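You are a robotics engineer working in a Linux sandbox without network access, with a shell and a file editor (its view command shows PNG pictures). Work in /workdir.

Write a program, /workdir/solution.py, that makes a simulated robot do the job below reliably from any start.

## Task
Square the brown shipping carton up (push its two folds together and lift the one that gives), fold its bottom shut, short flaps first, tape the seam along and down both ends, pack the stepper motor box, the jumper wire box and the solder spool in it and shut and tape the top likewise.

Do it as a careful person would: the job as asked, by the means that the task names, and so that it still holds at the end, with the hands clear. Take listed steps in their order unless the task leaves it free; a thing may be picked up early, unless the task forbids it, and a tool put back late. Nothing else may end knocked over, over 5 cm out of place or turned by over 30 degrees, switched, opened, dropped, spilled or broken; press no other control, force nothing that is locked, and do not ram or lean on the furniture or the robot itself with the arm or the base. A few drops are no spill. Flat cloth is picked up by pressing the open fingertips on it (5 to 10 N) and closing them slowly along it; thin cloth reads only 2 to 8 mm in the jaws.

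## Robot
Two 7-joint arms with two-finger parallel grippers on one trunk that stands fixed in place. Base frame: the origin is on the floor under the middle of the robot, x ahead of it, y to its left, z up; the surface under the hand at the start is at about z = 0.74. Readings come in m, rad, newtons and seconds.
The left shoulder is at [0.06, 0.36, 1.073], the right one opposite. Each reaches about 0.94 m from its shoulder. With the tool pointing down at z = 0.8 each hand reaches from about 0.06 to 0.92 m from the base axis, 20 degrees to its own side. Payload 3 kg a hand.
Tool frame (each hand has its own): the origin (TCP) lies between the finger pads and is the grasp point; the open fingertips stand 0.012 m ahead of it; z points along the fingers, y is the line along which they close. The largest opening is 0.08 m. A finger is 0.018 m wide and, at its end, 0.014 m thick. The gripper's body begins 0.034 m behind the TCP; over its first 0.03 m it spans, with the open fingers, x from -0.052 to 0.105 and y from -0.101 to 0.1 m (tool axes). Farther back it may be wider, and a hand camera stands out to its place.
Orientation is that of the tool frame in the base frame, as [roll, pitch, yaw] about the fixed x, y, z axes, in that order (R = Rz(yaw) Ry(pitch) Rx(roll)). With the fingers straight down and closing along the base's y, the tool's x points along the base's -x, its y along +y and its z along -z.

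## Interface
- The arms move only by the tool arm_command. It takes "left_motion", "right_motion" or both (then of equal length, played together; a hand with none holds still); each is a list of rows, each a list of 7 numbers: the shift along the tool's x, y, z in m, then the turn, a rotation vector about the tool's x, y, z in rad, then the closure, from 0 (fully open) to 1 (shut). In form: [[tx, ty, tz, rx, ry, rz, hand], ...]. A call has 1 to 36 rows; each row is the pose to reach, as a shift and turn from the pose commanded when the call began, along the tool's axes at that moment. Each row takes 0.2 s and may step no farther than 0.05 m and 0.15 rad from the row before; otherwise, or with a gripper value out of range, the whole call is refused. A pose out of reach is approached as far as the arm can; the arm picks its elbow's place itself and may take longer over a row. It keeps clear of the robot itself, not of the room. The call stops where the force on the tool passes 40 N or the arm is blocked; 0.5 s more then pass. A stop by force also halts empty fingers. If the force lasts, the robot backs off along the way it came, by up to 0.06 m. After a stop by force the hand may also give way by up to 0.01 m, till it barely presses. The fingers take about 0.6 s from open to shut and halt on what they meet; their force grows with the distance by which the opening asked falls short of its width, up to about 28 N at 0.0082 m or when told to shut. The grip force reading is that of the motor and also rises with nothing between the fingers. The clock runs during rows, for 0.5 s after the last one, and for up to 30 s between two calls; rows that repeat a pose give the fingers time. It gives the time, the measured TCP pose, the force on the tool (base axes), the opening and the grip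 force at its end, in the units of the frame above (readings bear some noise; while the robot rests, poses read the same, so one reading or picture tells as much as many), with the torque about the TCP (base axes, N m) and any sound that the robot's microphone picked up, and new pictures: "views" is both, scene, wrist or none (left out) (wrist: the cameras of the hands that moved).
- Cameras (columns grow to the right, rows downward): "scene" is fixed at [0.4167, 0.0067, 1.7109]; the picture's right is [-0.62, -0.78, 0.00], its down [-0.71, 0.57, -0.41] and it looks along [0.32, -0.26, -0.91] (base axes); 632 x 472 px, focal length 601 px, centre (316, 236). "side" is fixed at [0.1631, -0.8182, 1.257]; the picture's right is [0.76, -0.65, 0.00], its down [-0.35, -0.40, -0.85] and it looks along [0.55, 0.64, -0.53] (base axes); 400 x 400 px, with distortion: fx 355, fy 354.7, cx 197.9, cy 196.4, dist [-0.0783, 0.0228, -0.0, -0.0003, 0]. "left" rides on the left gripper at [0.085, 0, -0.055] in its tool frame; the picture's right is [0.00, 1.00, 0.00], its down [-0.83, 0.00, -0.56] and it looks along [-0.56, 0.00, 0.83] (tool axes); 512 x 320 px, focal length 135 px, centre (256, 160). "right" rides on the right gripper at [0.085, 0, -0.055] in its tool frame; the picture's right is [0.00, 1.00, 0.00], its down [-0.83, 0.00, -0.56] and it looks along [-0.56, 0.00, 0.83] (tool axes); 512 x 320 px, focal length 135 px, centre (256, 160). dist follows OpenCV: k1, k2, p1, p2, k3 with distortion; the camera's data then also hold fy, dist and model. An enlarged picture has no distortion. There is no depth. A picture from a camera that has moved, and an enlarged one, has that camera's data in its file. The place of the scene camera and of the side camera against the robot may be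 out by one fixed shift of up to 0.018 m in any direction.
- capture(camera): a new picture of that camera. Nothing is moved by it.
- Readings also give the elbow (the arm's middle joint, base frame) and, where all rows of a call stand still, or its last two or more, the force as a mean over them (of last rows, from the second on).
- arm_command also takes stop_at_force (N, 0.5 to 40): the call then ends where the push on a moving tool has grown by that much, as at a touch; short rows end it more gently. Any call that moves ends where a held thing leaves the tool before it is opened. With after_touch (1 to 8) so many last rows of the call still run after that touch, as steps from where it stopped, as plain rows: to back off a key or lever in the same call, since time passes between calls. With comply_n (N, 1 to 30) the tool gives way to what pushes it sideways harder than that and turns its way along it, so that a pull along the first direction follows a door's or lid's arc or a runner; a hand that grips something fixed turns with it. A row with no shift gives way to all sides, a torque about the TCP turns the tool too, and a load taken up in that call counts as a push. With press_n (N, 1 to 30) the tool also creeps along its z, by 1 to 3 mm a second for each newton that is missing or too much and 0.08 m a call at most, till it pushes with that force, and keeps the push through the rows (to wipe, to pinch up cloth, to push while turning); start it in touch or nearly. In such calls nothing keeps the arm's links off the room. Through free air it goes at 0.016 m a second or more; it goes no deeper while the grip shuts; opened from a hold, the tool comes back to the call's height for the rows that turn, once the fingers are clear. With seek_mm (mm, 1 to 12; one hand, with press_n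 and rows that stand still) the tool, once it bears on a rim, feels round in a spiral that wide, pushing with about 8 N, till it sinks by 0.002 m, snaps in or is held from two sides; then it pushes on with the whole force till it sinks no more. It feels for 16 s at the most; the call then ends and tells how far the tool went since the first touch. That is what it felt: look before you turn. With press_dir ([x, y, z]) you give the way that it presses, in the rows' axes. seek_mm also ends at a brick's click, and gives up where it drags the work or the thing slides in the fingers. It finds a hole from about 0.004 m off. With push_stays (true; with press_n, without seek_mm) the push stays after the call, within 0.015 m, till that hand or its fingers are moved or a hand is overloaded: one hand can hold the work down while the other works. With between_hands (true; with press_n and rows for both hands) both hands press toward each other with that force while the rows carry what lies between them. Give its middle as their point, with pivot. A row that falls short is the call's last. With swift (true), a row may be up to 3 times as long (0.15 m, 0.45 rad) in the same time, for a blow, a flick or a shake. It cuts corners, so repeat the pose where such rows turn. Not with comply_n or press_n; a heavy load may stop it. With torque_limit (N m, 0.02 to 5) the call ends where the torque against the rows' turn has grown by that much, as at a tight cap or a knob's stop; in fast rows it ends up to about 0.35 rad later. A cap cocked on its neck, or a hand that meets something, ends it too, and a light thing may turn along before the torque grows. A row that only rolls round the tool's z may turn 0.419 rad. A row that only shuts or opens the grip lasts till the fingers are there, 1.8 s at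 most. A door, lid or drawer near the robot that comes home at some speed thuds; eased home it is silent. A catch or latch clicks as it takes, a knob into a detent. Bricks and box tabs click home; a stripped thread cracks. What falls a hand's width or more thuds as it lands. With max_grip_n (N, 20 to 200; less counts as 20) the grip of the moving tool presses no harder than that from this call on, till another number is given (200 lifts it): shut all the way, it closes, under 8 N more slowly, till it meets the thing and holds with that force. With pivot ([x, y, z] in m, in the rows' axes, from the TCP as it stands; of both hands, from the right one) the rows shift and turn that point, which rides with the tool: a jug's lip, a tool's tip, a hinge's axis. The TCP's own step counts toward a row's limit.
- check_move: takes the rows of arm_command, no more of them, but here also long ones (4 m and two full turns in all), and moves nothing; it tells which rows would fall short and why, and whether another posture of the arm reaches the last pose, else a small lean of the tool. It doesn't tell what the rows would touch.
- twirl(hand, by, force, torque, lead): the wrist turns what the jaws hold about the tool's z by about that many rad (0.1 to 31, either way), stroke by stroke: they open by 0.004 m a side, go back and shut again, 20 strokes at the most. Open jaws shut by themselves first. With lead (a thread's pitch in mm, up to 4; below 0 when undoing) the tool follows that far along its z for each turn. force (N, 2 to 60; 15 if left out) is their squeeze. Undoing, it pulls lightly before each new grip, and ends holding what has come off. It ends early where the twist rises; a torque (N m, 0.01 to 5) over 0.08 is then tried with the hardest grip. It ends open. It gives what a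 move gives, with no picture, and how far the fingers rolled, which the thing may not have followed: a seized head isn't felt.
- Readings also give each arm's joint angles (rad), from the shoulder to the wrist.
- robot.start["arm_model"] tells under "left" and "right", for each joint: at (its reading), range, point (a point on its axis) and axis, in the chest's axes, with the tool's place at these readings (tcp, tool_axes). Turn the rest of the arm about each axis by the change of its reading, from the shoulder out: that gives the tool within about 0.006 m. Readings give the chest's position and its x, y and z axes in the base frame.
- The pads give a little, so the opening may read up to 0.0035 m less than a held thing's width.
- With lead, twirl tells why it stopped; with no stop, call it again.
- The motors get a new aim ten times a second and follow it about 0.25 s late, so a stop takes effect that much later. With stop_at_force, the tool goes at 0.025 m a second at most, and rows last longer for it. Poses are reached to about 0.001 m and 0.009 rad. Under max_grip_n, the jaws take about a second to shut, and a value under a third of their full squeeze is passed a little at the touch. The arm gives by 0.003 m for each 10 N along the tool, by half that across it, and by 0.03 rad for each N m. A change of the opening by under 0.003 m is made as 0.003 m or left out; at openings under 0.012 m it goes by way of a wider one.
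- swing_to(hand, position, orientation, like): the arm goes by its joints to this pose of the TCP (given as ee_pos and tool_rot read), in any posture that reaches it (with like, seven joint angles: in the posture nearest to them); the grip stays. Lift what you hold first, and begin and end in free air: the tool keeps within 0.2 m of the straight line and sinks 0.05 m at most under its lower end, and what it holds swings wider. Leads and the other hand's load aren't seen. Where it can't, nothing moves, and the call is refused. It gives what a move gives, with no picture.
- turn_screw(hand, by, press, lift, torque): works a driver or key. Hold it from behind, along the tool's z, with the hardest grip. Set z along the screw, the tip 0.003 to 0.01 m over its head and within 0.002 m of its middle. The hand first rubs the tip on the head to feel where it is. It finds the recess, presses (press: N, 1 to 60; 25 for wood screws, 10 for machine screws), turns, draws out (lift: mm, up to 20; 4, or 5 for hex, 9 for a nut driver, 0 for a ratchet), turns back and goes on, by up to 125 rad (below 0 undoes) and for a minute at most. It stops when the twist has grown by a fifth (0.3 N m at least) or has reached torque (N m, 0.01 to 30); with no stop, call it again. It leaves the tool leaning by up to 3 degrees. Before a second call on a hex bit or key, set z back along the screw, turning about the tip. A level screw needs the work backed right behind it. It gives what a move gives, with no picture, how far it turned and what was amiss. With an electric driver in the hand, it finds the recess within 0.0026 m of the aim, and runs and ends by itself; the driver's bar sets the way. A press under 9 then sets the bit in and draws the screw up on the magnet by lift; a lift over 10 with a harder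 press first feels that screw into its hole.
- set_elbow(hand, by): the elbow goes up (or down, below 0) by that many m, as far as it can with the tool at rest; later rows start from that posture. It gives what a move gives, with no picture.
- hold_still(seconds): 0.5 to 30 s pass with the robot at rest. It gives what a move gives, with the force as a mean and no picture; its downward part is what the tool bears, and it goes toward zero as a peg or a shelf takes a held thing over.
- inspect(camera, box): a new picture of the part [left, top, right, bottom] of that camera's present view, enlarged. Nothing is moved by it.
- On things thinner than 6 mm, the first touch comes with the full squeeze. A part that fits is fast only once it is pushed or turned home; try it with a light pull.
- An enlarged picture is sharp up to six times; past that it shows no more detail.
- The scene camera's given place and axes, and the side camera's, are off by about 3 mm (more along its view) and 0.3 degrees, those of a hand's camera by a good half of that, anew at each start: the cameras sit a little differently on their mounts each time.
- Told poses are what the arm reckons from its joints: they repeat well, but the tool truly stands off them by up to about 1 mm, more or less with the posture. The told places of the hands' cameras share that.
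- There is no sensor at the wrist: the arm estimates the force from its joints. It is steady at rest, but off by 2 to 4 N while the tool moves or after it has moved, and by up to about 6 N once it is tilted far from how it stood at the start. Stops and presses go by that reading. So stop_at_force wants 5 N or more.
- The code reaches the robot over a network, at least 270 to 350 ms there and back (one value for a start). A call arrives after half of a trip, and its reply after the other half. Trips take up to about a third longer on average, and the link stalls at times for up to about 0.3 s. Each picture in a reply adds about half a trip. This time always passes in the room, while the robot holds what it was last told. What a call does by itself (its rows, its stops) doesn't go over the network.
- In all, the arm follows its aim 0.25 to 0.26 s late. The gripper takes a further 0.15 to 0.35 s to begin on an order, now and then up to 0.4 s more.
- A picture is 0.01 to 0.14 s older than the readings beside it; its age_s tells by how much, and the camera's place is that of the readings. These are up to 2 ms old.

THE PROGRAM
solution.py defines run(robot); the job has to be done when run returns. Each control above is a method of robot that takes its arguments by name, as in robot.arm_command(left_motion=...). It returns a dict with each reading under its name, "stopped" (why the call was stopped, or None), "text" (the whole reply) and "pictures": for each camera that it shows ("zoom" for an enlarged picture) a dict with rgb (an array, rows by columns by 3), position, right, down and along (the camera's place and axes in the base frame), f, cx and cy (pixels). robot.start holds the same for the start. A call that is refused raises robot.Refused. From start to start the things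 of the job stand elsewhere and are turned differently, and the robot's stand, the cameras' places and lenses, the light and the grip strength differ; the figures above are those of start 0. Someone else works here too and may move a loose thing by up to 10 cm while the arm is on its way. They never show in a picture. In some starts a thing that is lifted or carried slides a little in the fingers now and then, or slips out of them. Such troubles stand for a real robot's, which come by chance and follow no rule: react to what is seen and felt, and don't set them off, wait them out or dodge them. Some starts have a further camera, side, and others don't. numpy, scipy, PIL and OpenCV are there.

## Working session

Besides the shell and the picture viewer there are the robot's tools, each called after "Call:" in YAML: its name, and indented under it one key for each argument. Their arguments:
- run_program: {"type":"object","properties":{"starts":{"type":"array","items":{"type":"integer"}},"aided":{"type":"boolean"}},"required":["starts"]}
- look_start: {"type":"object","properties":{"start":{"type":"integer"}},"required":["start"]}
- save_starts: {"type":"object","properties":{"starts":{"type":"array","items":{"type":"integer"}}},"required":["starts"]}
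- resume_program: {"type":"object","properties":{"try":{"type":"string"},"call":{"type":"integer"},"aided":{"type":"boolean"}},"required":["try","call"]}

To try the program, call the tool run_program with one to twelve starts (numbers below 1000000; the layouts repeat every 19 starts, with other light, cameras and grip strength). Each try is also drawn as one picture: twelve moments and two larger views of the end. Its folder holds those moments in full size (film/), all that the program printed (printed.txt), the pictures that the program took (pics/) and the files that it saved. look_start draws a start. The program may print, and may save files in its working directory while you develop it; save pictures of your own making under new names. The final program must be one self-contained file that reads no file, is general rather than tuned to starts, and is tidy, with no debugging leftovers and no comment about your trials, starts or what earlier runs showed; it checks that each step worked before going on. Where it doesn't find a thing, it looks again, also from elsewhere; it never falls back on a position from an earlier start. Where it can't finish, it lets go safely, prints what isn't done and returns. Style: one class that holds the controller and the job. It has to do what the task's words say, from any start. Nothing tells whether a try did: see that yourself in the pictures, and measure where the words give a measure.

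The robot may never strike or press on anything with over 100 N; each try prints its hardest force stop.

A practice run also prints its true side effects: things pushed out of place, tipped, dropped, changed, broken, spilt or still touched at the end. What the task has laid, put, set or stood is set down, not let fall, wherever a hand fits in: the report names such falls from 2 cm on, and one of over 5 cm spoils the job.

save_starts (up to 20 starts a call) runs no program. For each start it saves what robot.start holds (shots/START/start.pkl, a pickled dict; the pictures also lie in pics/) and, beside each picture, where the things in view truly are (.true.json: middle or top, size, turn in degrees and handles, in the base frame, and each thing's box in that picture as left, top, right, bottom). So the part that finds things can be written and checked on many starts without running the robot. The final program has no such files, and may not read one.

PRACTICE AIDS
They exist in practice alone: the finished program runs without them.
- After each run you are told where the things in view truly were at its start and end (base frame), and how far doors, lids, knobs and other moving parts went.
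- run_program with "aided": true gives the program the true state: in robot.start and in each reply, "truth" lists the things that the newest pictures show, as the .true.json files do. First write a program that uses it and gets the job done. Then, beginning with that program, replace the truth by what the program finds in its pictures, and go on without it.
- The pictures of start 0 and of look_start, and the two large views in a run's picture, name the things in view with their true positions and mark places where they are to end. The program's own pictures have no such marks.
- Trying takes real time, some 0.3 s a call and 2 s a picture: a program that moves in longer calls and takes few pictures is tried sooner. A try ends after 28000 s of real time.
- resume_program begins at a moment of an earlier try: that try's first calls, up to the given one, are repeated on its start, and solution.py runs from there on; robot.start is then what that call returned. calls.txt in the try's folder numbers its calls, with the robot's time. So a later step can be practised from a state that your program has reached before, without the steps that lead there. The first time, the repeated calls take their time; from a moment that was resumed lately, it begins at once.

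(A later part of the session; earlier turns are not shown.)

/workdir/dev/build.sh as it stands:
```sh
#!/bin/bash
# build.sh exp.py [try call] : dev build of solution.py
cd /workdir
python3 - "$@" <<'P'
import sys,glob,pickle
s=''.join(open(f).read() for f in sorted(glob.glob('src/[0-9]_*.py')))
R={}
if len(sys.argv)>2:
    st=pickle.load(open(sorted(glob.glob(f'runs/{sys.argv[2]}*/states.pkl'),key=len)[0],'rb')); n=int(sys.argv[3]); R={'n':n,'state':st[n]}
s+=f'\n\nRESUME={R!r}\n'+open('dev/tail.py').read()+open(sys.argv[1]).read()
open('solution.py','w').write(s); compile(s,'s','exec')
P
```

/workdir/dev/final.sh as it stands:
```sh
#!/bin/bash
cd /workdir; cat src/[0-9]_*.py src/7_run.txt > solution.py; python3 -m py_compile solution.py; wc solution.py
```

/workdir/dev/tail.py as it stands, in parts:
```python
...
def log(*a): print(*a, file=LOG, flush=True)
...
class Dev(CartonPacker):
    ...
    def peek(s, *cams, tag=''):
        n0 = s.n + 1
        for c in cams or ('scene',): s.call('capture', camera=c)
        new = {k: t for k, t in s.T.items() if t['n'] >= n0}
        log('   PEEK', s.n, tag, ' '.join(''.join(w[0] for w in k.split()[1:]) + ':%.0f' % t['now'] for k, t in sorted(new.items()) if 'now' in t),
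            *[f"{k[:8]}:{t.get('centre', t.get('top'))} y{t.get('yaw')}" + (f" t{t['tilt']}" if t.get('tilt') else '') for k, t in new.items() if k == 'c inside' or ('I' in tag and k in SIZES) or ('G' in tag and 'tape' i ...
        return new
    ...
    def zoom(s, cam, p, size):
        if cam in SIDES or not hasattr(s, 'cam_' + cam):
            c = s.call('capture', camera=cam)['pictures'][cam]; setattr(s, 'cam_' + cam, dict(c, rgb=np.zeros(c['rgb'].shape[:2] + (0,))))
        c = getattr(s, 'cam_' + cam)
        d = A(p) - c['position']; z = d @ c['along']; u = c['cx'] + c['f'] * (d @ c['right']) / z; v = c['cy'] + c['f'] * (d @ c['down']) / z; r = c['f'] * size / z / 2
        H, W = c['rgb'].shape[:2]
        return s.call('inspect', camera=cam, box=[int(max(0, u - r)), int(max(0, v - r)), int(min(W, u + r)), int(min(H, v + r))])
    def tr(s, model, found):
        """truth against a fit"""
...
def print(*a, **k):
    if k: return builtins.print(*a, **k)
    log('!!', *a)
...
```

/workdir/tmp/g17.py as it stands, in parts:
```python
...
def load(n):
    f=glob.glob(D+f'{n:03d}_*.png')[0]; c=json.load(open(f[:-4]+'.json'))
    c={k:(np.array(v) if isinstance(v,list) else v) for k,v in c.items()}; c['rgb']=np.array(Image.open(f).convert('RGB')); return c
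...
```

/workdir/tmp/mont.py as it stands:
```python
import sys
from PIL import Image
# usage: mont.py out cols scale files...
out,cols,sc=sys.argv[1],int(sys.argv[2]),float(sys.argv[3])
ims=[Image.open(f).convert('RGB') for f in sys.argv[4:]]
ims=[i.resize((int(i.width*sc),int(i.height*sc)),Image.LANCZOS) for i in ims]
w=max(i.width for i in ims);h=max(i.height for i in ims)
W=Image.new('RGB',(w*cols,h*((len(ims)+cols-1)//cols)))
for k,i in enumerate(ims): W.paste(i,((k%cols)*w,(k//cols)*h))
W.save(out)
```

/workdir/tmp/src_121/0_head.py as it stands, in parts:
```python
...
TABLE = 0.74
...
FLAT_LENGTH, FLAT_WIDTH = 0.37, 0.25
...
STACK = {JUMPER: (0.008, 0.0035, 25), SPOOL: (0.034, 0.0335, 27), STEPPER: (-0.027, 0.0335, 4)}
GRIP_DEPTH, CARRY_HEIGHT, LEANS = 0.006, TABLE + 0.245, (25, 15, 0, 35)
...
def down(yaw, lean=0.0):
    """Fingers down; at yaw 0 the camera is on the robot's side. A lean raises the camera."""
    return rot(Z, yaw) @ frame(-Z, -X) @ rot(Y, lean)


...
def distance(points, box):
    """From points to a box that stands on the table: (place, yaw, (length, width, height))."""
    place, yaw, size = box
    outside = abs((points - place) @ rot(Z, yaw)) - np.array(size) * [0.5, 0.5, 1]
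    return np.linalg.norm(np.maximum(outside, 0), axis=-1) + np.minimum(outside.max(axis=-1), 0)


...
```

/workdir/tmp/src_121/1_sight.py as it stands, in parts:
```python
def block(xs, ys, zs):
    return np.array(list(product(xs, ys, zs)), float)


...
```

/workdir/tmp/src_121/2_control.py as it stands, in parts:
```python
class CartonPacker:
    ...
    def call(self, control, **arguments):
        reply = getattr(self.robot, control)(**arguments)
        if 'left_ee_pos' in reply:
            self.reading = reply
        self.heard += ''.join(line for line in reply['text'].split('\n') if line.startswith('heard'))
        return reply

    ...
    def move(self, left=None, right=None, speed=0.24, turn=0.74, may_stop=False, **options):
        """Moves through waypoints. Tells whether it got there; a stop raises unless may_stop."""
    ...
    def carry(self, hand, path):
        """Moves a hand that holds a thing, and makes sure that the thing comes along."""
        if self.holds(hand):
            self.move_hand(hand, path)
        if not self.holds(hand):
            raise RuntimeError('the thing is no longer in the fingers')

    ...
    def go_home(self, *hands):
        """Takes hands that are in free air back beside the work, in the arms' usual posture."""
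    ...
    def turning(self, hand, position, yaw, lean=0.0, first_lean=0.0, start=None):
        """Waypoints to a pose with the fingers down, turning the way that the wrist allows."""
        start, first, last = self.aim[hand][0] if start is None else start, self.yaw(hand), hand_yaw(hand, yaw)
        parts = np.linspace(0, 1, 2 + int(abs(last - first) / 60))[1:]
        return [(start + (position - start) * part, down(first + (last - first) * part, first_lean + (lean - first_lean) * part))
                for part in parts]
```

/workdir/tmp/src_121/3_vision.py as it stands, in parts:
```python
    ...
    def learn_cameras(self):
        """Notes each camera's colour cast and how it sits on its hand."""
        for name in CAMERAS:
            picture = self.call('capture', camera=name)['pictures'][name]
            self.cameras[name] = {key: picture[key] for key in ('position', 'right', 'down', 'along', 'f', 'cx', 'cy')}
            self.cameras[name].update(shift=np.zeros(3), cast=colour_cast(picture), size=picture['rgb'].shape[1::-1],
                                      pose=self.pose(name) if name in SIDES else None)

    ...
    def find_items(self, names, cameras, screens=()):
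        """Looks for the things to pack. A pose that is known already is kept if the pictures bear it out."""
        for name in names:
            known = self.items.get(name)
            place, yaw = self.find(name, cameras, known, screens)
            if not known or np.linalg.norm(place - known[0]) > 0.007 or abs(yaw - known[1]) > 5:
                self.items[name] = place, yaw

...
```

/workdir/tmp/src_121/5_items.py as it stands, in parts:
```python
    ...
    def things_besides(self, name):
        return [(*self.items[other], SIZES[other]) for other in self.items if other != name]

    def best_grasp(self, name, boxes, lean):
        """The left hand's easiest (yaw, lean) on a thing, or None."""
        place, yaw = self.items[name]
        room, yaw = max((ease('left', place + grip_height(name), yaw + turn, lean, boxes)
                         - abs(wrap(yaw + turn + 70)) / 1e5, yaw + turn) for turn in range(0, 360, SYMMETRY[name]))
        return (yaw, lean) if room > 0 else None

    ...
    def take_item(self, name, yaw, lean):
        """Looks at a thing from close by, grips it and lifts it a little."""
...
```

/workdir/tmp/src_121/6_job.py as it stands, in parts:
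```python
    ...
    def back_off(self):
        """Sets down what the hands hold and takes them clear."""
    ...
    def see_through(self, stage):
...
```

View /workdir/tmp/b.jpg

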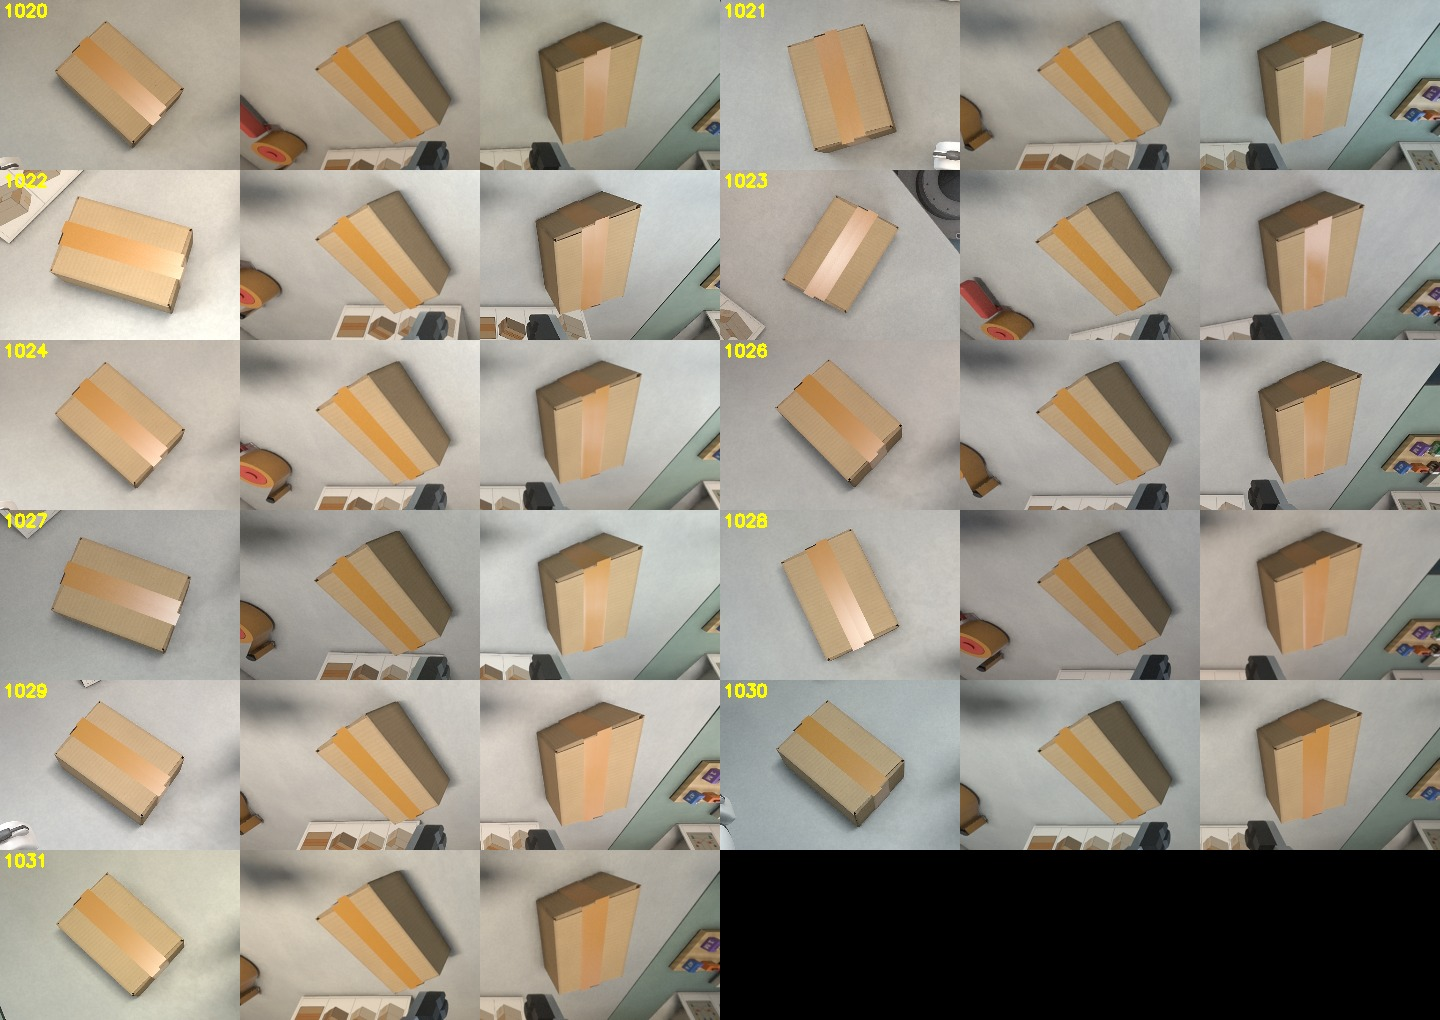

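View /workdir/tmp/a.jpg

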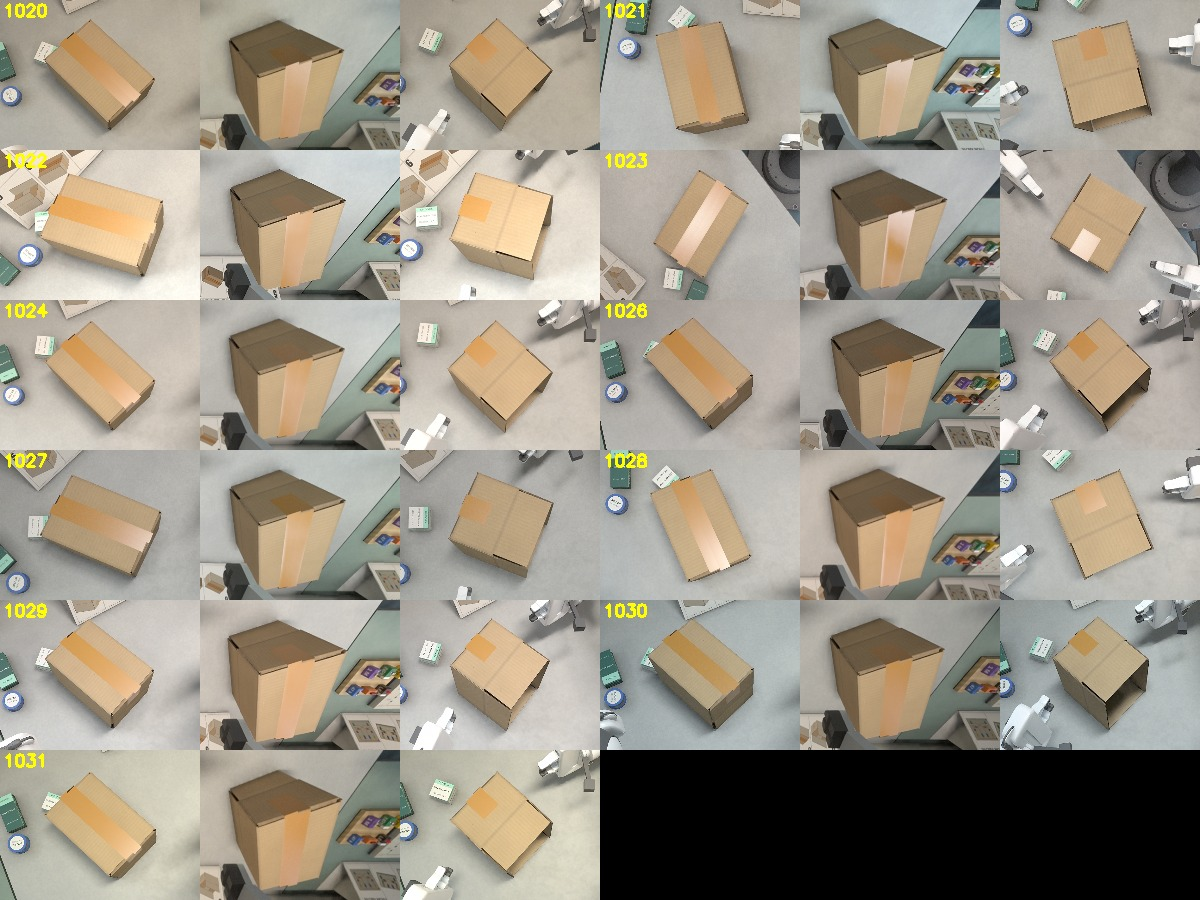

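```bash
cd /workdir; grep -a -c 'left hand): the held thing left' runs/*/log.txt runs/*/printed.txt 2>/dev/null | grep -v ':0' | awk -F: '{s+=$2; n++} END{print n, s}'; grep -aE '(jumper w|solder s|stepper ) err.*tilt' runs/*/log.txt | cut -c1-150 | awk -F: '!s[$1]++' | head -30; grep -aE 'PEEK.*(jumper w|solder s|stepper ):[^:]* t[0-9]' runs/*/log.txt | cut -c1-40 | head; for f in $(grep -al 'left hand): the held thing left' runs/*/log.txt); do grep -a -B3 'left hand): the held thing left' $f | grep -a '^#.*left the' | awk -v f=$f '{print f, $1,$3,$7}' ; done | sed 's/runs.//; s/.log.txt//' | paste - - - | column -t | head -40
```

```text
40 88
runs/057_start8/log.txt:   m363 lies l q82 (0.580,-0.037,111) d1 jumper w err(-1,2,0.2) tilt1
runs/078_start22/log.txt:   m333 find l q78 (0.593,-0.034,119,0) d16 jumper w err(1,-1,-0.9) tilt4
runs/080_start45/log.txt:   m274 find l q55 (0.525,-0.038,361,0) d54 jumper w err(-43,-4,70.2) tilt2
runs/114_start13/log.txt:   m96 meas sl q76 (0.540,0.228,126) d58 stepper  err(3,3,-1.0) tilt90
runs/078_start22/log.txt:   PEEK 324 I b
runs/078_start22/log.txt:   PEEK 350 I b
runs/078_start22/log.txt:   PEEK 393 I b
runs/078_start22/log.txt:   PEEK 539 IG 
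runs/080_start45/log.txt:   PEEK 299 IG 
runs/114_start13/log.txt:   PEEK 748 IG bash: column: command not found
```

```bash
cd /workdir; sed -n 139,175p src/2_control.py; cat dev/gd3.py; cat dev/gs.sh; cat dev/ed.py; python3 - <<'P'
import json,glob
t=json.load(open(glob.glob('shots/2/pics/*scene.true.json')[0]))
for x in (t if isinstance(t,list) else t.get('things',t)):
    if any(k in str(x.get('name')) for k in('jumper','spool','stepper')): print(x)
P
```

```text
    def yaw(self, hand):
        closing = self.aim[hand][1] @ Y
        return hand_yaw(hand, np.degrees(np.arctan2(-closing[0], closing[1])))

    def turning(self, hand, position, yaw, lean=0.0, first_lean=0.0, start=None):
        """Waypoints to a pose with the fingers down, turning the way that the wrist allows."""
        start, first, last = self.aim[hand][0] if start is None else start, self.yaw(hand), hand_yaw(hand, yaw)
        parts = np.linspace(0, 1, 2 + int(abs(last - first) / 60))[1:]
        return [(start + (position - start) * part, down(first + (last - first) * part, first_lean + (lean - first_lean) * part))
                for part in parts]
CAP = 2000
def main(b):
    rng = np.random.default_rng(int(abs(b.reading['left_ee_pos'][0]) * 1e4 + abs(b.reading['right_ee_pos'][1]) * 1e7) + SEED + b.n)
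    b.arm = None; real = Dev.call
    def call(s, control, **k):
        if control == 'arm_command' and 'right_motion' in k and 'right' in s.loaded and s.arm:
            if s.arm[0] in [f.name for f in traceback.extract_stack()]:
                (phase, n), s.arm, rows = s.arm, None, k['right_motion']
                n = min(n, len(rows), 33); rows = [r[:6] + [0.55 if i >= n - 2 else r[6]] for i, r in enumerate(rows[:n + 2])] + [rows[:n + 2][-1][:6] + [.55]]
                o = real(s, control, **dict(k, right_motion=rows)); s.closure['right'] = 0.55
                o = dict(o, stopped=f'INJECTED {phase[:3]} {n}: the held thing left the tool')
                real(s, 'hold_still', seconds=2.5); s.peek('scene', tag='G'); return o
        return real(s, control, **k)
    Dev.call = call
    def drop(rim):
        def stage():
            if not b.lay_gun_ready(rim): return False
            if b.dropped: return True
            b.go_home(); centre, yaw, *_ = b.find_standing(rim, (88, 40), (88, 88))
            if not ready_for_tape(centre, yaw, rim): return b.shift_carton(rim, TAPING_PLACE)
            gun = partial(gun_pose, centre + Z * (rim - TABLE), yaw)
            b.hold_flaps_shut(centre, yaw, rim)
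            b.steady_carton(centre + Z * (rim - TABLE + CARD / 2), yaw)
            b.take_gun()
            b.carry_gun([(GUN_WAY,), (GUN_WAY, gun(0, 0, 0)[1]), gun(0.05, 0.03, 0, aside=-0.2)])
            b.carry('right', [gun(-0.05, 0.04, 22, aside=-0.2), gun(-0.14, 0.04, 22, aside=-0.05), gun(-0.14, 0.03, 22), gun(-0.135, -0.038, 22) + (None, .06), gun(-0.122, -0.038, 22) + (None, .03)])
            b.arm = 'put_gun_back', int(rng.integers(1, 9)); b.dropped = True; b.put_gun_back()
        b.dropped = False; log('== 5 drop', b.n); b.see_through(stage)
    if RESUME and b.stage_no in (5, 13):
        b.back_off(); b.see_through(partial(b.lay_gun_ready, RIM_BOTTOM_UP if b.stage_no == 5 else RIM_UPRIGHT)); log('== RECOVERED'); return
    for st, rim in ((5, RIM_BOTTOM_UP), (13, RIM_UPRIGHT)):
        b.job(st + 1); b.stage_no = st
        for _ in range(N): drop(rim)
        b.stage_no = st + 1
SEED = 3; N = 2
#!/bin/bash
cd /workdir; python3 - $1 <<'P'
import glob,re,sys
for d in sorted(glob.glob(f'runs/{sys.argv[1]}_start*/log.txt')):
    L=open(d,errors='ignore').read().split('\n'); out=[]; n=0
    for l in L:
        if m:=re.match(r'#(\d+) t\d+ (\w+)',l):
            k={'topple_gun':'T','slide_gun':'S','steer_gun':'R','flip_gun':'F','roll_over':'C'}.get(m[2]); last=m[1]
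            if k and n and (not out or out[-1]!=k): out.append(k)
        elif 'INJECTED' in l: n+=1; out.append('|'+re.search(r'INJECTED (\w+ \d+)',l)[1].replace(' ','')+'@'+last)
        elif l.startswith('!!'):
            t=re.sub(r'Starting over, since |a move was cut short \((stopped in )?|the force on the tool passed its limit at |\(the readings.*|; the commanded.*|the held thing ','',l[3:])[:60]; out.append(f'[{t}@{last}]') if not(out and out[-1].startswith('['+t)) else out.append('[' + t + ']') if 0 else out.__setitem__(-1,out[-1]+'+')
        elif 'Error' in l: out.append('FAIL:'+l[:60])
        elif l.startswith('== 13'): out.append('==top')
    print(d[5:-8],n,' '.join(out))
P
class F:
    def __init__(s,n):
        import glob; s.p=glob.glob(f'/workdir/src/{n}*.py')[0]; s.t=open(s.p).read()
    def rep(s,a,b,n=1):
        assert s.t.count(a)==n,(s.p,a,s.t.count(a)); s.t=s.t.replace(a,b); s.w(); return s
    def cut(s,a,b,new):
        i=s.t.index(a); j=s.t.index(b,i) if b else len(s.t); s.t=s.t[:i]+new+s.t[j:]; s.w(); return s
    def w(s): open(s.p,'w').write(s.t)
{'name': 'stepper motor box', 'centre': [0.848, -0.01, 0.764], 'size': [0.056, 0.05, 0.048], 'yaw': 120.0, 'tilt': 0, 'foot_top_z': [0.74, 0.788], 'box': [221, 152, 251, 184]}
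{'name': 'jumper wire box', 'centre': [0.636, 0.107, 0.755], 'size': [0.048, 0.105, 0.03], 'yaw': 81.0, 'tilt': 0, 'foot_top_z': [0.74, 0.77], 'box': [220, 238, 253, 283]}
{'name': 'solder spool', 'centre': [0.813, 0.095, 0.755], 'size': [0.054, 0.054, 0.03], 'yaw': 72.0, 'tilt': 0, 'foot_top_z': [0.74, 0.77], 'box': [196, 188, 220, 211]}
```

```bash
cd /workdir; cat > dev/id1.py <<'P'
CAP = 1500
def main(b):
    rng = np.random.default_rng(int(abs(b.reading['left_ee_pos'][0]) * 1e4 + abs(b.reading['right_ee_pos'][1]) * 1e7) + SEED)
    b.go_home(); b.learn_cameras()
    b.see_through(b.lay_ready)
    b.flat_lane = b.flat_lane[:1]
    flat = [(*b.flat, (FLAT_LENGTH, FLAT_WIDTH, 0.013))]
    alive = list(STACK)
    for k in range(N):
        if not alive: break
        name = alive[k % len(alive)]
        try:
            b.go_home(); b.find_items([name], ['scene', 'left']); b.go_home()
            grasp = next(filter(None, (b.best_grasp(name, b.things_besides(name) + flat, lean) for lean in LEANS)), None)
            if not grasp: log('@@ nograsp', name); alive.remove(name); continue
            b.take_item(name, *grasp)
            h = rng.choice([0.1, 0.17, 0.245]); lean = rng.uniform(20, 75)
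            cands = block(np.arange(.42, .78, .03), np.arange(-.15, .16, .03), [TABLE])
            room = np.min([distance(cands, box) for box in b.things_besides(name)], axis=0) + rng.uniform(0, .05, len(cands)) - abs(cands[:, 0] - .6) - abs(cands[:, 1] - .1) * 1.2
            p = cands[np.argmax(room)] + Z * h; above = np.r_[b.aim['left'][0][:2], TABLE + max(h, .14)]
            b.carry('left', [(above,)] + b.turning('left', p + Y * .04, -60, lean, grasp[1], above))
            b.loaded.clear()
            b.move(left=[(p + Y * .02, None, 0, .1), (p - Y * .04, None, 0, .1)], may_stop=True)
            b.call('hold_still', seconds=2); b.move(left=(np.r_[p[:2], 1.03], down(-60)), may_stop=True); b.go_home()
            t = b.peek('scene', 'left').get(name)
            log('@@ drop', name[:7], f'h{h} lean{lean:.0f}', t and (t['centre'], 'tilt', t.get('tilt'), t.get('foot_top_z')))
            if t and t.get('tilt', 0) > 20: b.zoom('scene', t['centre'], .16); cv2.imwrite(f'z{b.n:03d}_{name[:4]}{t["tilt"]}.jpg', Dev.lastpic[..., ::-1]); b.zoom('left', t['centre'], .16)
            b.find_items([name], ['scene', 'left']); log('@@ found', name[:7], b.items[name], b.tr(b.sought, b.found))
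        except LookupError as e: log('@@ LOST', name); alive.remove(name)
        except RuntimeError as e: log('@@ trouble', str(e)[:80]); b.back_off()
    log('== DONE', b.n)
SEED = 1; N = 15
P
dev/build.sh dev/id1.py
```

```text
(no output)
```

Call:
run_program:
  starts: [18,3,13,6]
  aided: true

```text
start 18: the program ran to its end; ended at 635 s after 431 calls; force stops 1, the hardest at 40 N; side effects: boxed jumpers was dropped, not set down; jumper wire box was let fall 13 cm into its place; picture: runs/123_start18/film.png
truly, at the start (base frame, m): brown shipping carton middle [0.525, -0.254, 0.742], turned -110.0 degrees; stepper motor box middle [0.562, 0.021, 0.764], turned 120.0 degrees; brown shipping carton inside top [0.483, -0.238, 0.818], turned -110.0 degrees; jumper wire box middle [0.696, -0.115, 0.755], turned -89.0 degrees; solder spool middle [0.684, 0.006, 0.755], turned 174.0 degrees; brown shipping carton back wall middle [0.474, -0.394, 0.751], turned to 178.0 degrees (shut 90.0, open 0.0); brown shipping carton back bottom flap middle [0.39, -0.364, 0.751], turned to 0.0 degrees (shut 90.0, open 0.0); brown shipping carton front bottom flap middle [0.442, -0.223, 0.742], turned to 0.0 degrees (shut 90.0, open 0.0); brown shipping carton left wall middle [0.537, -0.221, 0.748], turned to 2.0 degrees (shut 90.0, open 0.0); brown shipping carton right bottom flap middle [0.382, -0.398, 0.744], turned to -0.0 degrees (shut 90.0, open 0.0); brown shipping carton back top flap middle [0.557, -0.425, 0.751], turned to 0.0 degrees (shut 90.0, open 0.0); brown shipping carton left bottom flap middle [0.458, -0.192, 0.748], turned to 0.0 degrees (shut 90.0, open 0.0); brown shipping carton front top flap middle [0.609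, -0.284, 0.742], turned to 0.0 degrees (shut 90.0, open 0.0); brown shipping carton left top flap middle [0.617, -0.25, 0.748], turned to 0.0 degrees (shut 90.0, open 0.0); blue resistor block middle [0.682, 0.368, 0.765], turned -90.0 degrees; purple resistor block middle [0.612, 0.368, 0.765], turned -90.0 degrees
truly, at the end (base frame, m): brown shipping carton middle [0.553, -0.019, 0.742], turned -92.0 degrees; stepper motor box middle [0.699, 0.078, 0.772], turned -179.0 degrees; brown shipping carton inside top [0.509, -0.017, 0.818], turned -92.0 degrees; jumper wire box middle [0.563, 0.108, 0.761], turned 37.0 degrees; solder spool middle [1.013, -0.036, 0.767], turned -28.0 degrees; brown shipping carton right bottom flap middle [0.462, -0.201, 0.745], turned to 0.3 degrees (shut 90.0, open 0.0); brown shipping carton back bottom flap middle [0.459, -0.166, 0.751], turned to 0.0 degrees (shut 90.0, open 0.0); purple resistor block middle [0.612, 0.368, 0.765], turned -90.0 degrees; brown shipping carton back wall middle [0.548, -0.169, 0.751], turned to 178.0 degrees (shut 90.0, open 0.0); transistor block middle [0.612, 0.42, 0.766], turned -90.0 degrees; brown shipping carton left bottom flap middle [0.469, 0.019, 0.748], turned to -0.2 degrees (shut 90.0, open 0.0); blue resistor block middle [0.682, 0.368, 0.765], turned -90.0 degrees; brown shipping carton back top flap middle [0.637, -0.172, 0.751], turned to 0.1 degrees (shut 90.0, open 0.0); brown shipping carton left wall middle [0.554, 0.016, 0.748], turned to 2.0 degrees (shut 90.0, open 0.0); block holder middle [0.647, 0.42, 0.748], turned -90.0 degrees; capacitor block middle [0.682, 0.42, 0.766], turned -90.0 degrees
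truly, parts that move: brown shipping carton back wall turns from 90 (shut) to 0 (open) degrees: 178 at the start, 178 to 178 on the way, 178 at the end; brown shipping carton back bottom flap turns from 90 (shut) to 0 (open) degrees: 0 at the start, 0 to 0 on the way, 0 at the end; brown shipping carton front bottom flap turns from 90 (shut) to 0 (open) degrees: 0 at the start, 0 to 0.4 on the way, 0.4 at the end; brown shipping carton left wall turns from 90 (shut) to 0 (open) degrees: 2 at the start, 2 to 2 on the way, 2 at the end; brown shipping carton right bottom flap turns from 90 (shut) to 0 (open) degrees: -0 at the start, -0 to 0.4 on the way, 0.3 at the end; brown shipping carton back top flap turns from 90 (shut) to 0 (open) degrees: 0 at the start, 0 to 0.1 on the way, 0.1 at the end; brown shipping carton left bottom flap turns from 90 (shut) to 0 (open) degrees: 0 at the start, -0.2 to 0 on the way, -0.2 at the end; brown shipping carton front top flap turns from 90 (shut) to 0 (open) degrees: 0 at the start, 0 to 0.1 on the way, -0 at the end

start 3: the program ran to its end; ended at 479 s after 322 calls; force stops 0; side effects: boxed jumpers was dropped, not set down; boxed stepper was dropped, not set down; solder spool was dropped, not set down; stepper motor box was let fall 13 cm into its place; jumper wire box was let fall 14 cm into its place; solder spool was let fall 11 cm into its place; picture: runs/123_start3/film.png
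truly, at the start (base frame, m): brown shipping carton middle [0.566, -0.166, 0.742], turned -85.0 degrees; stepper motor box middle [0.548, 0.082, 0.764], turned -117.0 degrees; brown shipping carton inside top [0.521, -0.17, 0.818], turned -85.0 degrees; jumper wire box middle [0.809, 0.116, 0.755], turned 179.0 degrees; solder spool middle [0.716, -0.063, 0.755], turned 126.0 degrees; brown shipping carton back bottom flap middle [0.489, -0.323, 0.751], turned to 0.0 degrees (shut 90.0, open 0.0); brown shipping carton right bottom flap middle [0.496, -0.358, 0.744], turned to -0.0 degrees (shut 90.0, open 0.0); brown shipping carton back wall middle [0.578, -0.316, 0.751], turned to 178.0 degrees (shut 90.0, open 0.0); brown shipping carton right wall middle [0.581, -0.351, 0.744], turned to 2.0 degrees (shut 90.0, open 0.0); purple resistor block middle [0.612, 0.368, 0.765], turned -90.0 degrees; brown shipping carton right top flap middle [0.665, -0.344, 0.744], turned to -0.0 degrees (shut 90.0, open 0.0); brown shipping carton back top flap middle [0.666, -0.309, 0.751], turned to 0.0 degrees (shut 90.0, open 0.0); blue resistor block middle [0.682, 0.368, 0.765], turned -90.0 degrees; transistor block middle [0.612, 0.42, 0.766], turned -90.0 degrees; brown shipping carton front bottom flap middle [0.477, -0.174, 0.742], turned to 0.0 degrees (shut 90.0, open 0.0); capacitor block middle [0.682, 0.42, 0.766], turned -90.0 degrees
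truly, at the end (base frame, m): stepper motor box middle [0.588, 0.086, 0.832], turned -129.0 degrees; brown shipping carton inside top [0.511, -0.013, 0.818], turned -89.0 degrees; jumper wire box middle [0.6, 0.096, 0.762], turned -129.0 degrees; solder spool middle [0.606, 0.085, 0.793], turned -77.0 degrees; brown shipping carton right bottom flap middle [0.472, -0.199, 0.744], turned to 0.0 degrees (shut 90.0, open 0.0); brown shipping carton back bottom flap middle [0.468, -0.164, 0.751], turned to 0.0 degrees (shut 90.0, open 0.0); purple resistor block middle [0.612, 0.368, 0.765], turned -90.0 degrees; brown shipping carton right wall middle [0.557, -0.198, 0.744], turned to 2.0 degrees (shut 90.0, open 0.0); brown shipping carton back wall middle [0.557, -0.163, 0.751], turned to 178.0 degrees (shut 90.0, open 0.0); transistor block middle [0.612, 0.42, 0.766], turned -90.0 degrees; brown shipping carton left bottom flap middle [0.47, 0.021, 0.748], turned to -0.0 degrees (shut 90.0, open 0.0); blue resistor block middle [0.682, 0.368, 0.765], turned -90.0 degrees; brown shipping carton right top flap middle [0.642, -0.197, 0.744], turned to -0.0 degrees (shut 90.0, open 0.0); brown shipping carton left wall middle [0.555, 0.022, 0.748], turned to 2.0 degrees (shut 90.0, open 0.0); brown shipping carton back top flap middle [0.646, -0.162, 0.751], turned to 0.0 degrees (shut 90.0, open 0.0); block holder middle [0.647, 0.42, 0.748], turned -90.0 degrees
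truly, parts that move: brown shipping carton back bottom flap turns from 90 (shut) to 0 (open) degrees: 0 at the start, 0 to 0 on the way, 0 at the end; brown shipping carton right bottom flap turns from 90 (shut) to 0 (open) degrees: -0 at the start, -0 to -0 on the way, 0 at the end; brown shipping carton back wall turns from 90 (shut) to 0 (open) degrees: 178 at the start, 178 to 178 on the way, 178 at the end; brown shipping carton right wall turns from 90 (shut) to 0 (open) degrees: 2 at the start, 2 to 2 on the way, 2 at the end; brown shipping carton right top flap turns from 90 (shut) to 0 (open) degrees: -0 at the start, -0 to -0 on the way, -0 at the end; brown shipping carton back top flap turns from 90 (shut) to 0 (open) degrees: 0 at the start, 0 to 0 on the way, 0 at the end; brown shipping carton front bottom flap turns from 90 (shut) to 0 (open) degrees: 0 at the start, 0 to 0.1 on the way, 0 at the end; brown shipping carton left bottom flap turns from 90 (shut) to 0 (open) degrees: 0 at the start, 0 to 0 on the way, -0 at the end

start 13: the program ran to its end; ended at 248 s after 163 calls; force stops 0; side effects: solder spool on the floor; boxed jumpers was dropped, not set down; jumper wire box was let fall 7 cm into its place; picture: runs/123_start13/film.png
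truly, at the start (base frame, m): stepper motor box middle [0.535, 0.171, 0.764], turned -141.0 degrees; brown shipping carton inside top [0.508, -0.042, 0.818], turned -147.0 degrees; jumper wire box middle [0.862, 0.075, 0.755], turned 3.0 degrees; solder spool middle [0.669, 0.208, 0.755], turned 8.0 degrees; brown shipping carton left top flap middle [0.607, -0.132, 0.748], turned to 0.0 degrees (shut 90.0, open 0.0); brown shipping carton front top flap middle [0.58, -0.154, 0.742], turned to 0.0 degrees (shut 90.0, open 0.0); brown shipping carton back top flap middle [0.453, -0.235, 0.751], turned to 0.0 degrees (shut 90.0, open 0.0); brown shipping carton left wall middle [0.561, -0.061, 0.748], turned to 2.0 degrees (shut 90.0, open 0.0); brown shipping carton left bottom flap middle [0.516, 0.011, 0.748], turned to 0.0 degrees (shut 90.0, open 0.0); brown shipping carton back wall middle [0.405, -0.16, 0.751], turned to 178.0 degrees (shut 90.0, open 0.0); brown shipping carton front bottom flap middle [0.484, -0.005, 0.742], turned to 0.0 degrees (shut 90.0, open 0.0); brown shipping carton back bottom flap middle [0.358, -0.085, 0.751], turned to 0.0 degrees (shut 90.0, open 0.0); brown shipping carton right bottom flap middle [0.33, -0.107, 0.744], turned to -0.0 degrees (shut 90.0, open 0.0); purple resistor block middle [0.662, 0.468, 0.765], turned -90.0 degrees; leaflet middle [0.952, -0.238, 0.873], turned -87.0 degrees; blue resistor block middle [0.732, 0.468, 0.765], turned -90.0 degrees
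truly, at the end (base frame, m): stepper motor box middle [0.741, 0.071, 0.764], turned 135.0 degrees; brown shipping carton inside top [0.511, -0.012, 0.818], turned -91.0 degrees; jumper wire box middle [0.593, 0.14, 0.759], turned 42.0 degrees; solder spool middle [-1.012, -0.807, 0.027], turned 57.0 degrees; brown shipping carton right bottom flap middle [0.466, -0.196, 0.744], turned to -0.0 degrees (shut 90.0, open 0.0); brown shipping carton back bottom flap middle [0.463, -0.161, 0.751], turned to 0.0 degrees (shut 90.0, open 0.0); brown shipping carton back wall middle [0.552, -0.163, 0.751], turned to 178.0 degrees (shut 90.0, open 0.0); brown shipping carton left bottom flap middle [0.471, 0.024, 0.748], turned to -0.0 degrees (shut 90.0, open 0.0); brown shipping carton back top flap middle [0.641, -0.165, 0.751], turned to 0.5 degrees (shut 90.0, open 0.0); brown shipping carton left wall middle [0.556, 0.022, 0.748], turned to 2.0 degrees (shut 90.0, open 0.0); brown shipping carton front bottom flap middle [0.467, -0.011, 0.742], turned to 0.0 degrees (shut 90.0, open 0.0); purple resistor block middle [0.662, 0.468, 0.765], turned -90.0 degrees; brown shipping carton left top flap middle [0.641, 0.02, 0.748], turned to -0.0 degrees (shut 90.0, open 0.0)
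truly, parts that move: brown shipping carton left top flap turns from 90 (shut) to 0 (open) degrees: 0 at the start, 0 to 0.4 on the way, -0 at the end; brown shipping carton front top flap turns from 90 (shut) to 0 (open) degrees: 0 at the start, 0 to 0 on the way, 0 at the end; brown shipping carton back top flap turns from 90 (shut) to 0 (open) degrees: 0 at the start, 0 to 0.5 on the way, 0.5 at the end; brown shipping carton left wall turns from 90 (shut) to 0 (open) degrees: 2 at the start, 2 to 2 on the way, 2 at the end; brown shipping carton left bottom flap turns from 90 (shut) to 0 (open) degrees: 0 at the start, 0 to 0.4 on the way, -0 at the end; brown shipping carton back wall turns from 90 (shut) to 0 (open) degrees: 178 at the start, 178 to 178 on the way, 178 at the end; brown shipping carton front bottom flap turns from 90 (shut) to 0 (open) degrees: 0 at the start, 0 to 0 on the way, 0 at the end; brown shipping carton back bottom flap turns from 90 (shut) to 0 (open) degrees: 0 at the start, 0 to 0 on the way, 0 at the end

start 6: the program ran to its end; ended at 627 s after 444 calls; force stops 0; side effects: boxed jumpers was dropped, not set down; solder spool was dropped, not set down; boxed stepper was dropped, not set down; stepper motor box was let fall 20 cm into its place; jumper wire box was let fall 21 cm into its place; solder spool was let fall 14 cm into its place; picture: runs/123_start6/film.png
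truly, at the start (base frame, m): brown shipping carton middle [0.522, -0.162, 0.742], turned -131.0 degrees; stepper motor box middle [0.53, 0.087, 0.764], turned 152.0 degrees; brown shipping carton inside top [0.489, -0.133, 0.818], turned -131.0 degrees; jumper wire box middle [0.748, -0.119, 0.755], turned 67.0 degrees; solder spool middle [0.74, 0.112, 0.755], turned -98.0 degrees; brown shipping carton back top flap middle [0.49, -0.334, 0.751], turned to 0.0 degrees (shut 90.0, open 0.0); brown shipping carton back wall middle [0.423, -0.275, 0.751], turned to 178.0 degrees (shut 90.0, open 0.0); brown shipping carton front top flap middle [0.589, -0.221, 0.742], turned to 0.0 degrees (shut 90.0, open 0.0); brown shipping carton left top flap middle [0.609, -0.192, 0.748], turned to 0.0 degrees (shut 90.0, open 0.0); brown shipping carton back bottom flap middle [0.356, -0.216, 0.751], turned to 0.0 degrees (shut 90.0, open 0.0); brown shipping carton left wall middle [0.545, -0.136, 0.748], turned to 2.0 degrees (shut 90.0, open 0.0); brown shipping carton right bottom flap middle [0.336, -0.245, 0.744], turned to -0.0 degrees (shut 90.0, open 0.0); red tape gun middle [0.642, -0.498, 0.769], turned 10.0 degrees; purple resistor block middle [0.612, 0.418, 0.765], turned -90.0 degrees; brown shipping carton front bottom flap middle [0.455, -0.104, 0.742], turned to 0.0 degrees (shut 90.0, open 0.0); blue resistor block middle [0.682, 0.418, 0.765], turned -90.0 degrees
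truly, at the end (base frame, m): brown shipping carton middle [0.553, -0.021, 0.742], turned -92.0 degrees; stepper motor box middle [0.594, 0.13, 0.801], turned -67.0 degrees; brown shipping carton inside top [0.508, -0.02, 0.818], turned -92.0 degrees; jumper wire box middle [0.566, 0.081, 0.763], turned -119.0 degrees; solder spool middle [0.605, 0.136, 0.755], turned 2.0 degrees; brown shipping carton right bottom flap middle [0.461, -0.203, 0.744], turned to -0.0 degrees (shut 90.0, open 0.0); brown shipping carton back bottom flap middle [0.459, -0.168, 0.751], turned to 0.0 degrees (shut 90.0, open 0.0); brown shipping carton back wall middle [0.547, -0.171, 0.751], turned to 178.0 degrees (shut 90.0, open 0.0); purple resistor block middle [0.612, 0.418, 0.765], turned -90.0 degrees; brown shipping carton left bottom flap middle [0.469, 0.017, 0.748], turned to 0.0 degrees (shut 90.0, open 0.0); brown shipping carton back top flap middle [0.636, -0.174, 0.751], turned to 0.2 degrees (shut 90.0, open 0.0); red tape gun middle [0.642, -0.498, 0.769], turned 10.0 degrees; transistor block middle [0.612, 0.47, 0.766], turned -90.0 degrees; brown shipping carton left wall middle [0.554, 0.014, 0.748], turned to 2.0 degrees (shut 90.0, open 0.0); blue resistor block middle [0.682, 0.418, 0.765], turned -90.0 degrees; brown shipping carton front bottom flap middle [0.464, -0.018, 0.742], turned to 0.0 degrees (shut 90.0, open 0.0)
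truly, parts that move: brown shipping carton back top flap turns from 90 (shut) to 0 (open) degrees: 0 at the start, 0 to 0.2 on the way, 0.2 at the end; brown shipping carton back wall turns from 90 (shut) to 0 (open) degrees: 178 at the start, 178 to 178 on the way, 178 at the end; brown shipping carton front top flap turns from 90 (shut) to 0 (open) degrees: 0 at the start, 0 to 0.1 on the way, 0 at the end; brown shipping carton left top flap turns from 90 (shut) to 0 (open) degrees: 0 at the start, 0 to 0.3 on the way, 0.2 at the end; brown shipping carton back bottom flap turns from 90 (shut) to 0 (open) degrees: 0 at the start, 0 to 0 on the way, 0 at the end; brown shipping carton left wall turns from 90 (shut) to 0 (open) degrees: 2 at the start, 2 to 2 on the way, 2 at the end; brown shipping carton right bottom flap turns from 90 (shut) to 0 (open) degrees: -0 at the start, -0 to -0 on the way, -0 at the end; brown shipping carton front bottom flap turns from 90 (shut) to 0 (open) degrees: 0 at the start, 0 to 0 on the way, 0 at the end
```

```bash
cd /workdir; dev/final.sh >/dev/null; for d in runs/123_start*; do echo $d; grep -a '^@@' $d/log.txt | sed -E 's/\(array\(\[[^]]*\]\), [^ ]*\)\)? ?//; s/^@@ //; s/found [a-z]+ ? ?(jumper w|solder s|stepper )?/ -> /' | tr '\n' '~' | sed 's/~ ->/ ->/g; s/~LOST/ LOST/g' | tr '~' '\n' | sed -E "s/drop //; s/'tilt', //" | cut -c1-125; done; ls runs/123*/z*.jpg
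```

```text
runs/123_start13
jumper  h0.1 lean58 ([0.594, 0.14, 0.759], 5, [0.74, 0.778]) ->  err(2,2,0.4) tilt5
solder  h0.17 lean25 ([-1.012, -0.807, 0.027], 90, [-0.011, 0.065])
runs/123_start18
jumper  h0.17 lean28 ([0.561, 0.118, 0.76], 6, [0.74, 0.781]) ->  err(1,-1,1.2) tilt6
solder  h0.17 lean24 ([0.615, 0.095, 0.793], 6, [0.774, 0.812]) ->  err(7,-1,0.0) tilt6
stepper h0.1 lean64 ([0.635, 0.156, 0.765], 90, [0.74, 0.79]) ->  err(1,-1,-179.7) tilt90
nograsp jumper wire box
trouble the solder spool has been moved
stepper h0.17 lean51 ([0.649, 0.153, 0.765], 90, [0.74, 0.79]) ->  err(-1,-3,179.7) tilt90
trouble the solder spool has been moved
trouble a move was cut short (stopped in row 5 (left hand): the force on the tool passed
trouble the solder spool has been moved
trouble a move was cut short (a pose is out of reach)
trouble the solder spool has been moved
stepper h0.1 lean28 ([0.689, 0.077, 0.774], 92, [0.74, 0.807]) ->  err(7,-2,172.0) tilt92
trouble the solder spool has been moved
trouble a move was cut short (a pose is out of reach)
trouble the solder spool has been moved
runs/123_start3
jumper  h0.17 lean45 ([0.592, 0.109, 0.761], 6, [0.74, 0.782]) ->  err(2,3,1.7) tilt6
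solder  h0.17 lean53 ([0.59, 0.105, 0.792], 7, [0.773, 0.81]) ->  err(10,15,0.0) tilt7
stepper h0.245 lean35 ([0.588, 0.086, 0.832], 2, [0.806, 0.857]) LOST stepper motor box
trouble the solder spool has been moved LOST jumper wire box
trouble the solder spool has been moved
trouble the solder spool has been moved
trouble the solder spool has been moved
trouble the solder spool has been moved
trouble the solder spool has been moved
trouble the solder spool has been moved
trouble the solder spool has been moved
trouble the solder spool has been moved
trouble the solder spool has been moved
trouble the solder spool has been moved
runs/123_start6
jumper  h0.245 lean29 ([0.574, 0.113, 0.761], 6, [0.74, 0.781]) ->  err(3,1,1.7) tilt6
trouble a move was cut short (stopped in row 2 (left hand): the held thing left the tool
stepper h0.245 lean34 ([0.626, 0.14, 0.765], 90, [0.74, 0.79]) ->  err(1,2,0.0) tilt90
nograsp jumper wire box
solder  h0.1 lean48 ([0.585, 0.28, 0.755], 180, [0.74, 0.77]) ->  err(1,1,0.0) tilt180
stepper h0.1 lean30 ([0.644, 0.148, 0.768], 90, [0.74, 0.796]) ->  err(4,2,173.4) tilt90
solder  h0.1 lean46 None -> 
trouble the stepper motor box has been moved
solder  h0.17 lean22 ([0.605, 0.135, 0.755], 180, [0.74, 0.77]) ->  err(1,1,0.0) tilt180
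stepper h0.1 lean40 ([0.594, 0.13, 0.801], 90, [0.77, 0.832]) ->  err(6,6,179.7) tilt90
trouble the solder spool has been moved
nograsp stepper motor box
trouble the solder spool has been moved
trouble the solder spool has been moved
trouble the solder spool has been moved
runs/123_start18/z200_step90.jpg
runs/123_start18/z240_step90.jpg
runs/123_start18/z368_step92.jpg
runs/123_start6/z163_step90.jpg
runs/123_start6/z191_sold180.jpg
runs/123_start6/z224_step90.jpg
runs/123_start6/z312_sold180.jpg
runs/123_start6/z352_step90.jpg
```

```bash
cd /workdir; grep -a 'solder s' runs/123_start6/log.txt | grep -av '^@@' | cut -c1-100 | sed -n 5,22p; python3 tmp/mont.py tmp/m1.png 4 0.45 runs/123_start18/z200* runs/123_start18/z240* runs/123_start6/z*.jpg; grep -ah 'meas sl q.*solder' runs/1[01]*/log.txt | sed -E 's/.* q([0-9]+) .* d([0-9]+) .*err\((-?[0-9]+),(-?[0-9]+).*/\1 \2 \3 \4/' | awk '$3*$3+$4*$4<64{print $1}' | sort -n | awk '{a[NR]=$1} END{print NR,a[1],a[2],a[3],a[int(NR*.05)],a[int(NR*.5)],a[NR]}';  grep -ah 'take l q.*solder' runs/1[01]*/log.txt | sed -E 's/.* q([0-9]+) .* d([0-9]+) .*err\((-?[0-9]+),(-?[0-9]+).*/\1 \2 \3 \4/' | awk '$3*$3+$4*$4<64{print $1}' | sort -n | awk '{a[NR]=$1} END{print NR,a[1],a[2],a[3],a[int(NR*.05)],a[int(NR*.5)],a[NR]}'; grep -ah 'find l q.*solder' runs/1[01]*/log.txt | sed -E 's/.* q([0-9]+) .* d([0-9]+) .*err\((-?[0-9]+),(-?[0-9]+).*/\1 \2 \3 \4/' | awk '$3*$3+$4*$4<64{print $1}' | sort -n | awk '{a[NR]=$1} END{print NR,a[1],a[2],a[3],a[int(NR*.05)],a[int(NR*.5)],a[NR]}'
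```

```text
   m51 take l q78 (0.741,0.112,0) d2 solder s err(1,0,0.0)
   m68 meas sl q72 (0.682,0.213,-225) d3 solder s err(3,3,0.0)
   m89 meas sl q73 (0.681,0.213,-225) d3 solder s err(2,3,0.0)
   m108 meas sl q77 (0.681,0.212,-225) d2 solder s err(2,2,0.0)
   m135 meas sl q77 (0.681,0.212,-225) d2 solder s err(2,2,0.0)
   m137 take l q78 (0.680,0.210,-225) d0 solder s err(1,0,0.0)
   m176 meas sl q78 (0.671,0.208,-225) d10 solder s err(2,1,0.0)
   m178 take l q80 (0.671,0.207,-225) d1 solder s err(2,0,0.0)
   m195 meas sl q0 (0.569,0.254,-225) d112 solder s err(-16,-26,0.0) tilt180
   s198 left q42 (0.583,0.280,0) solder s err(-2,0,0.0) tilt180
   m200 meas sl q27 (0.586,0.281,0) d3 solder s err(1,1,0.0) tilt180
   s203 left q56 (0.585,0.280,40) solder s err(0,-0,0.0) tilt180
   m205 meas sl q54 (0.586,0.281,40) d1 solder s err(1,1,0.0) tilt180
   m242 meas sl q27 (0.586,0.282,40) d1 solder s err(1,2,0.0) tilt180
   s245 left q47 (0.582,0.282,40) solder s err(-3,2,0.0) tilt180
   m247 meas sl q26 (0.586,0.282,40) d4 solder s err(1,2,0.0) tilt180
   s250 left q56 (0.587,0.279,40) solder s err(2,-1,0.0) tilt180
   m252 meas sl q54 (0.586,0.281,40) d2 solder s err(1,1,0.0) tilt180
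348 52 52 53 57 68 81
84 69 71 71 73 80 86
34 68 69 70 68 74 80
```

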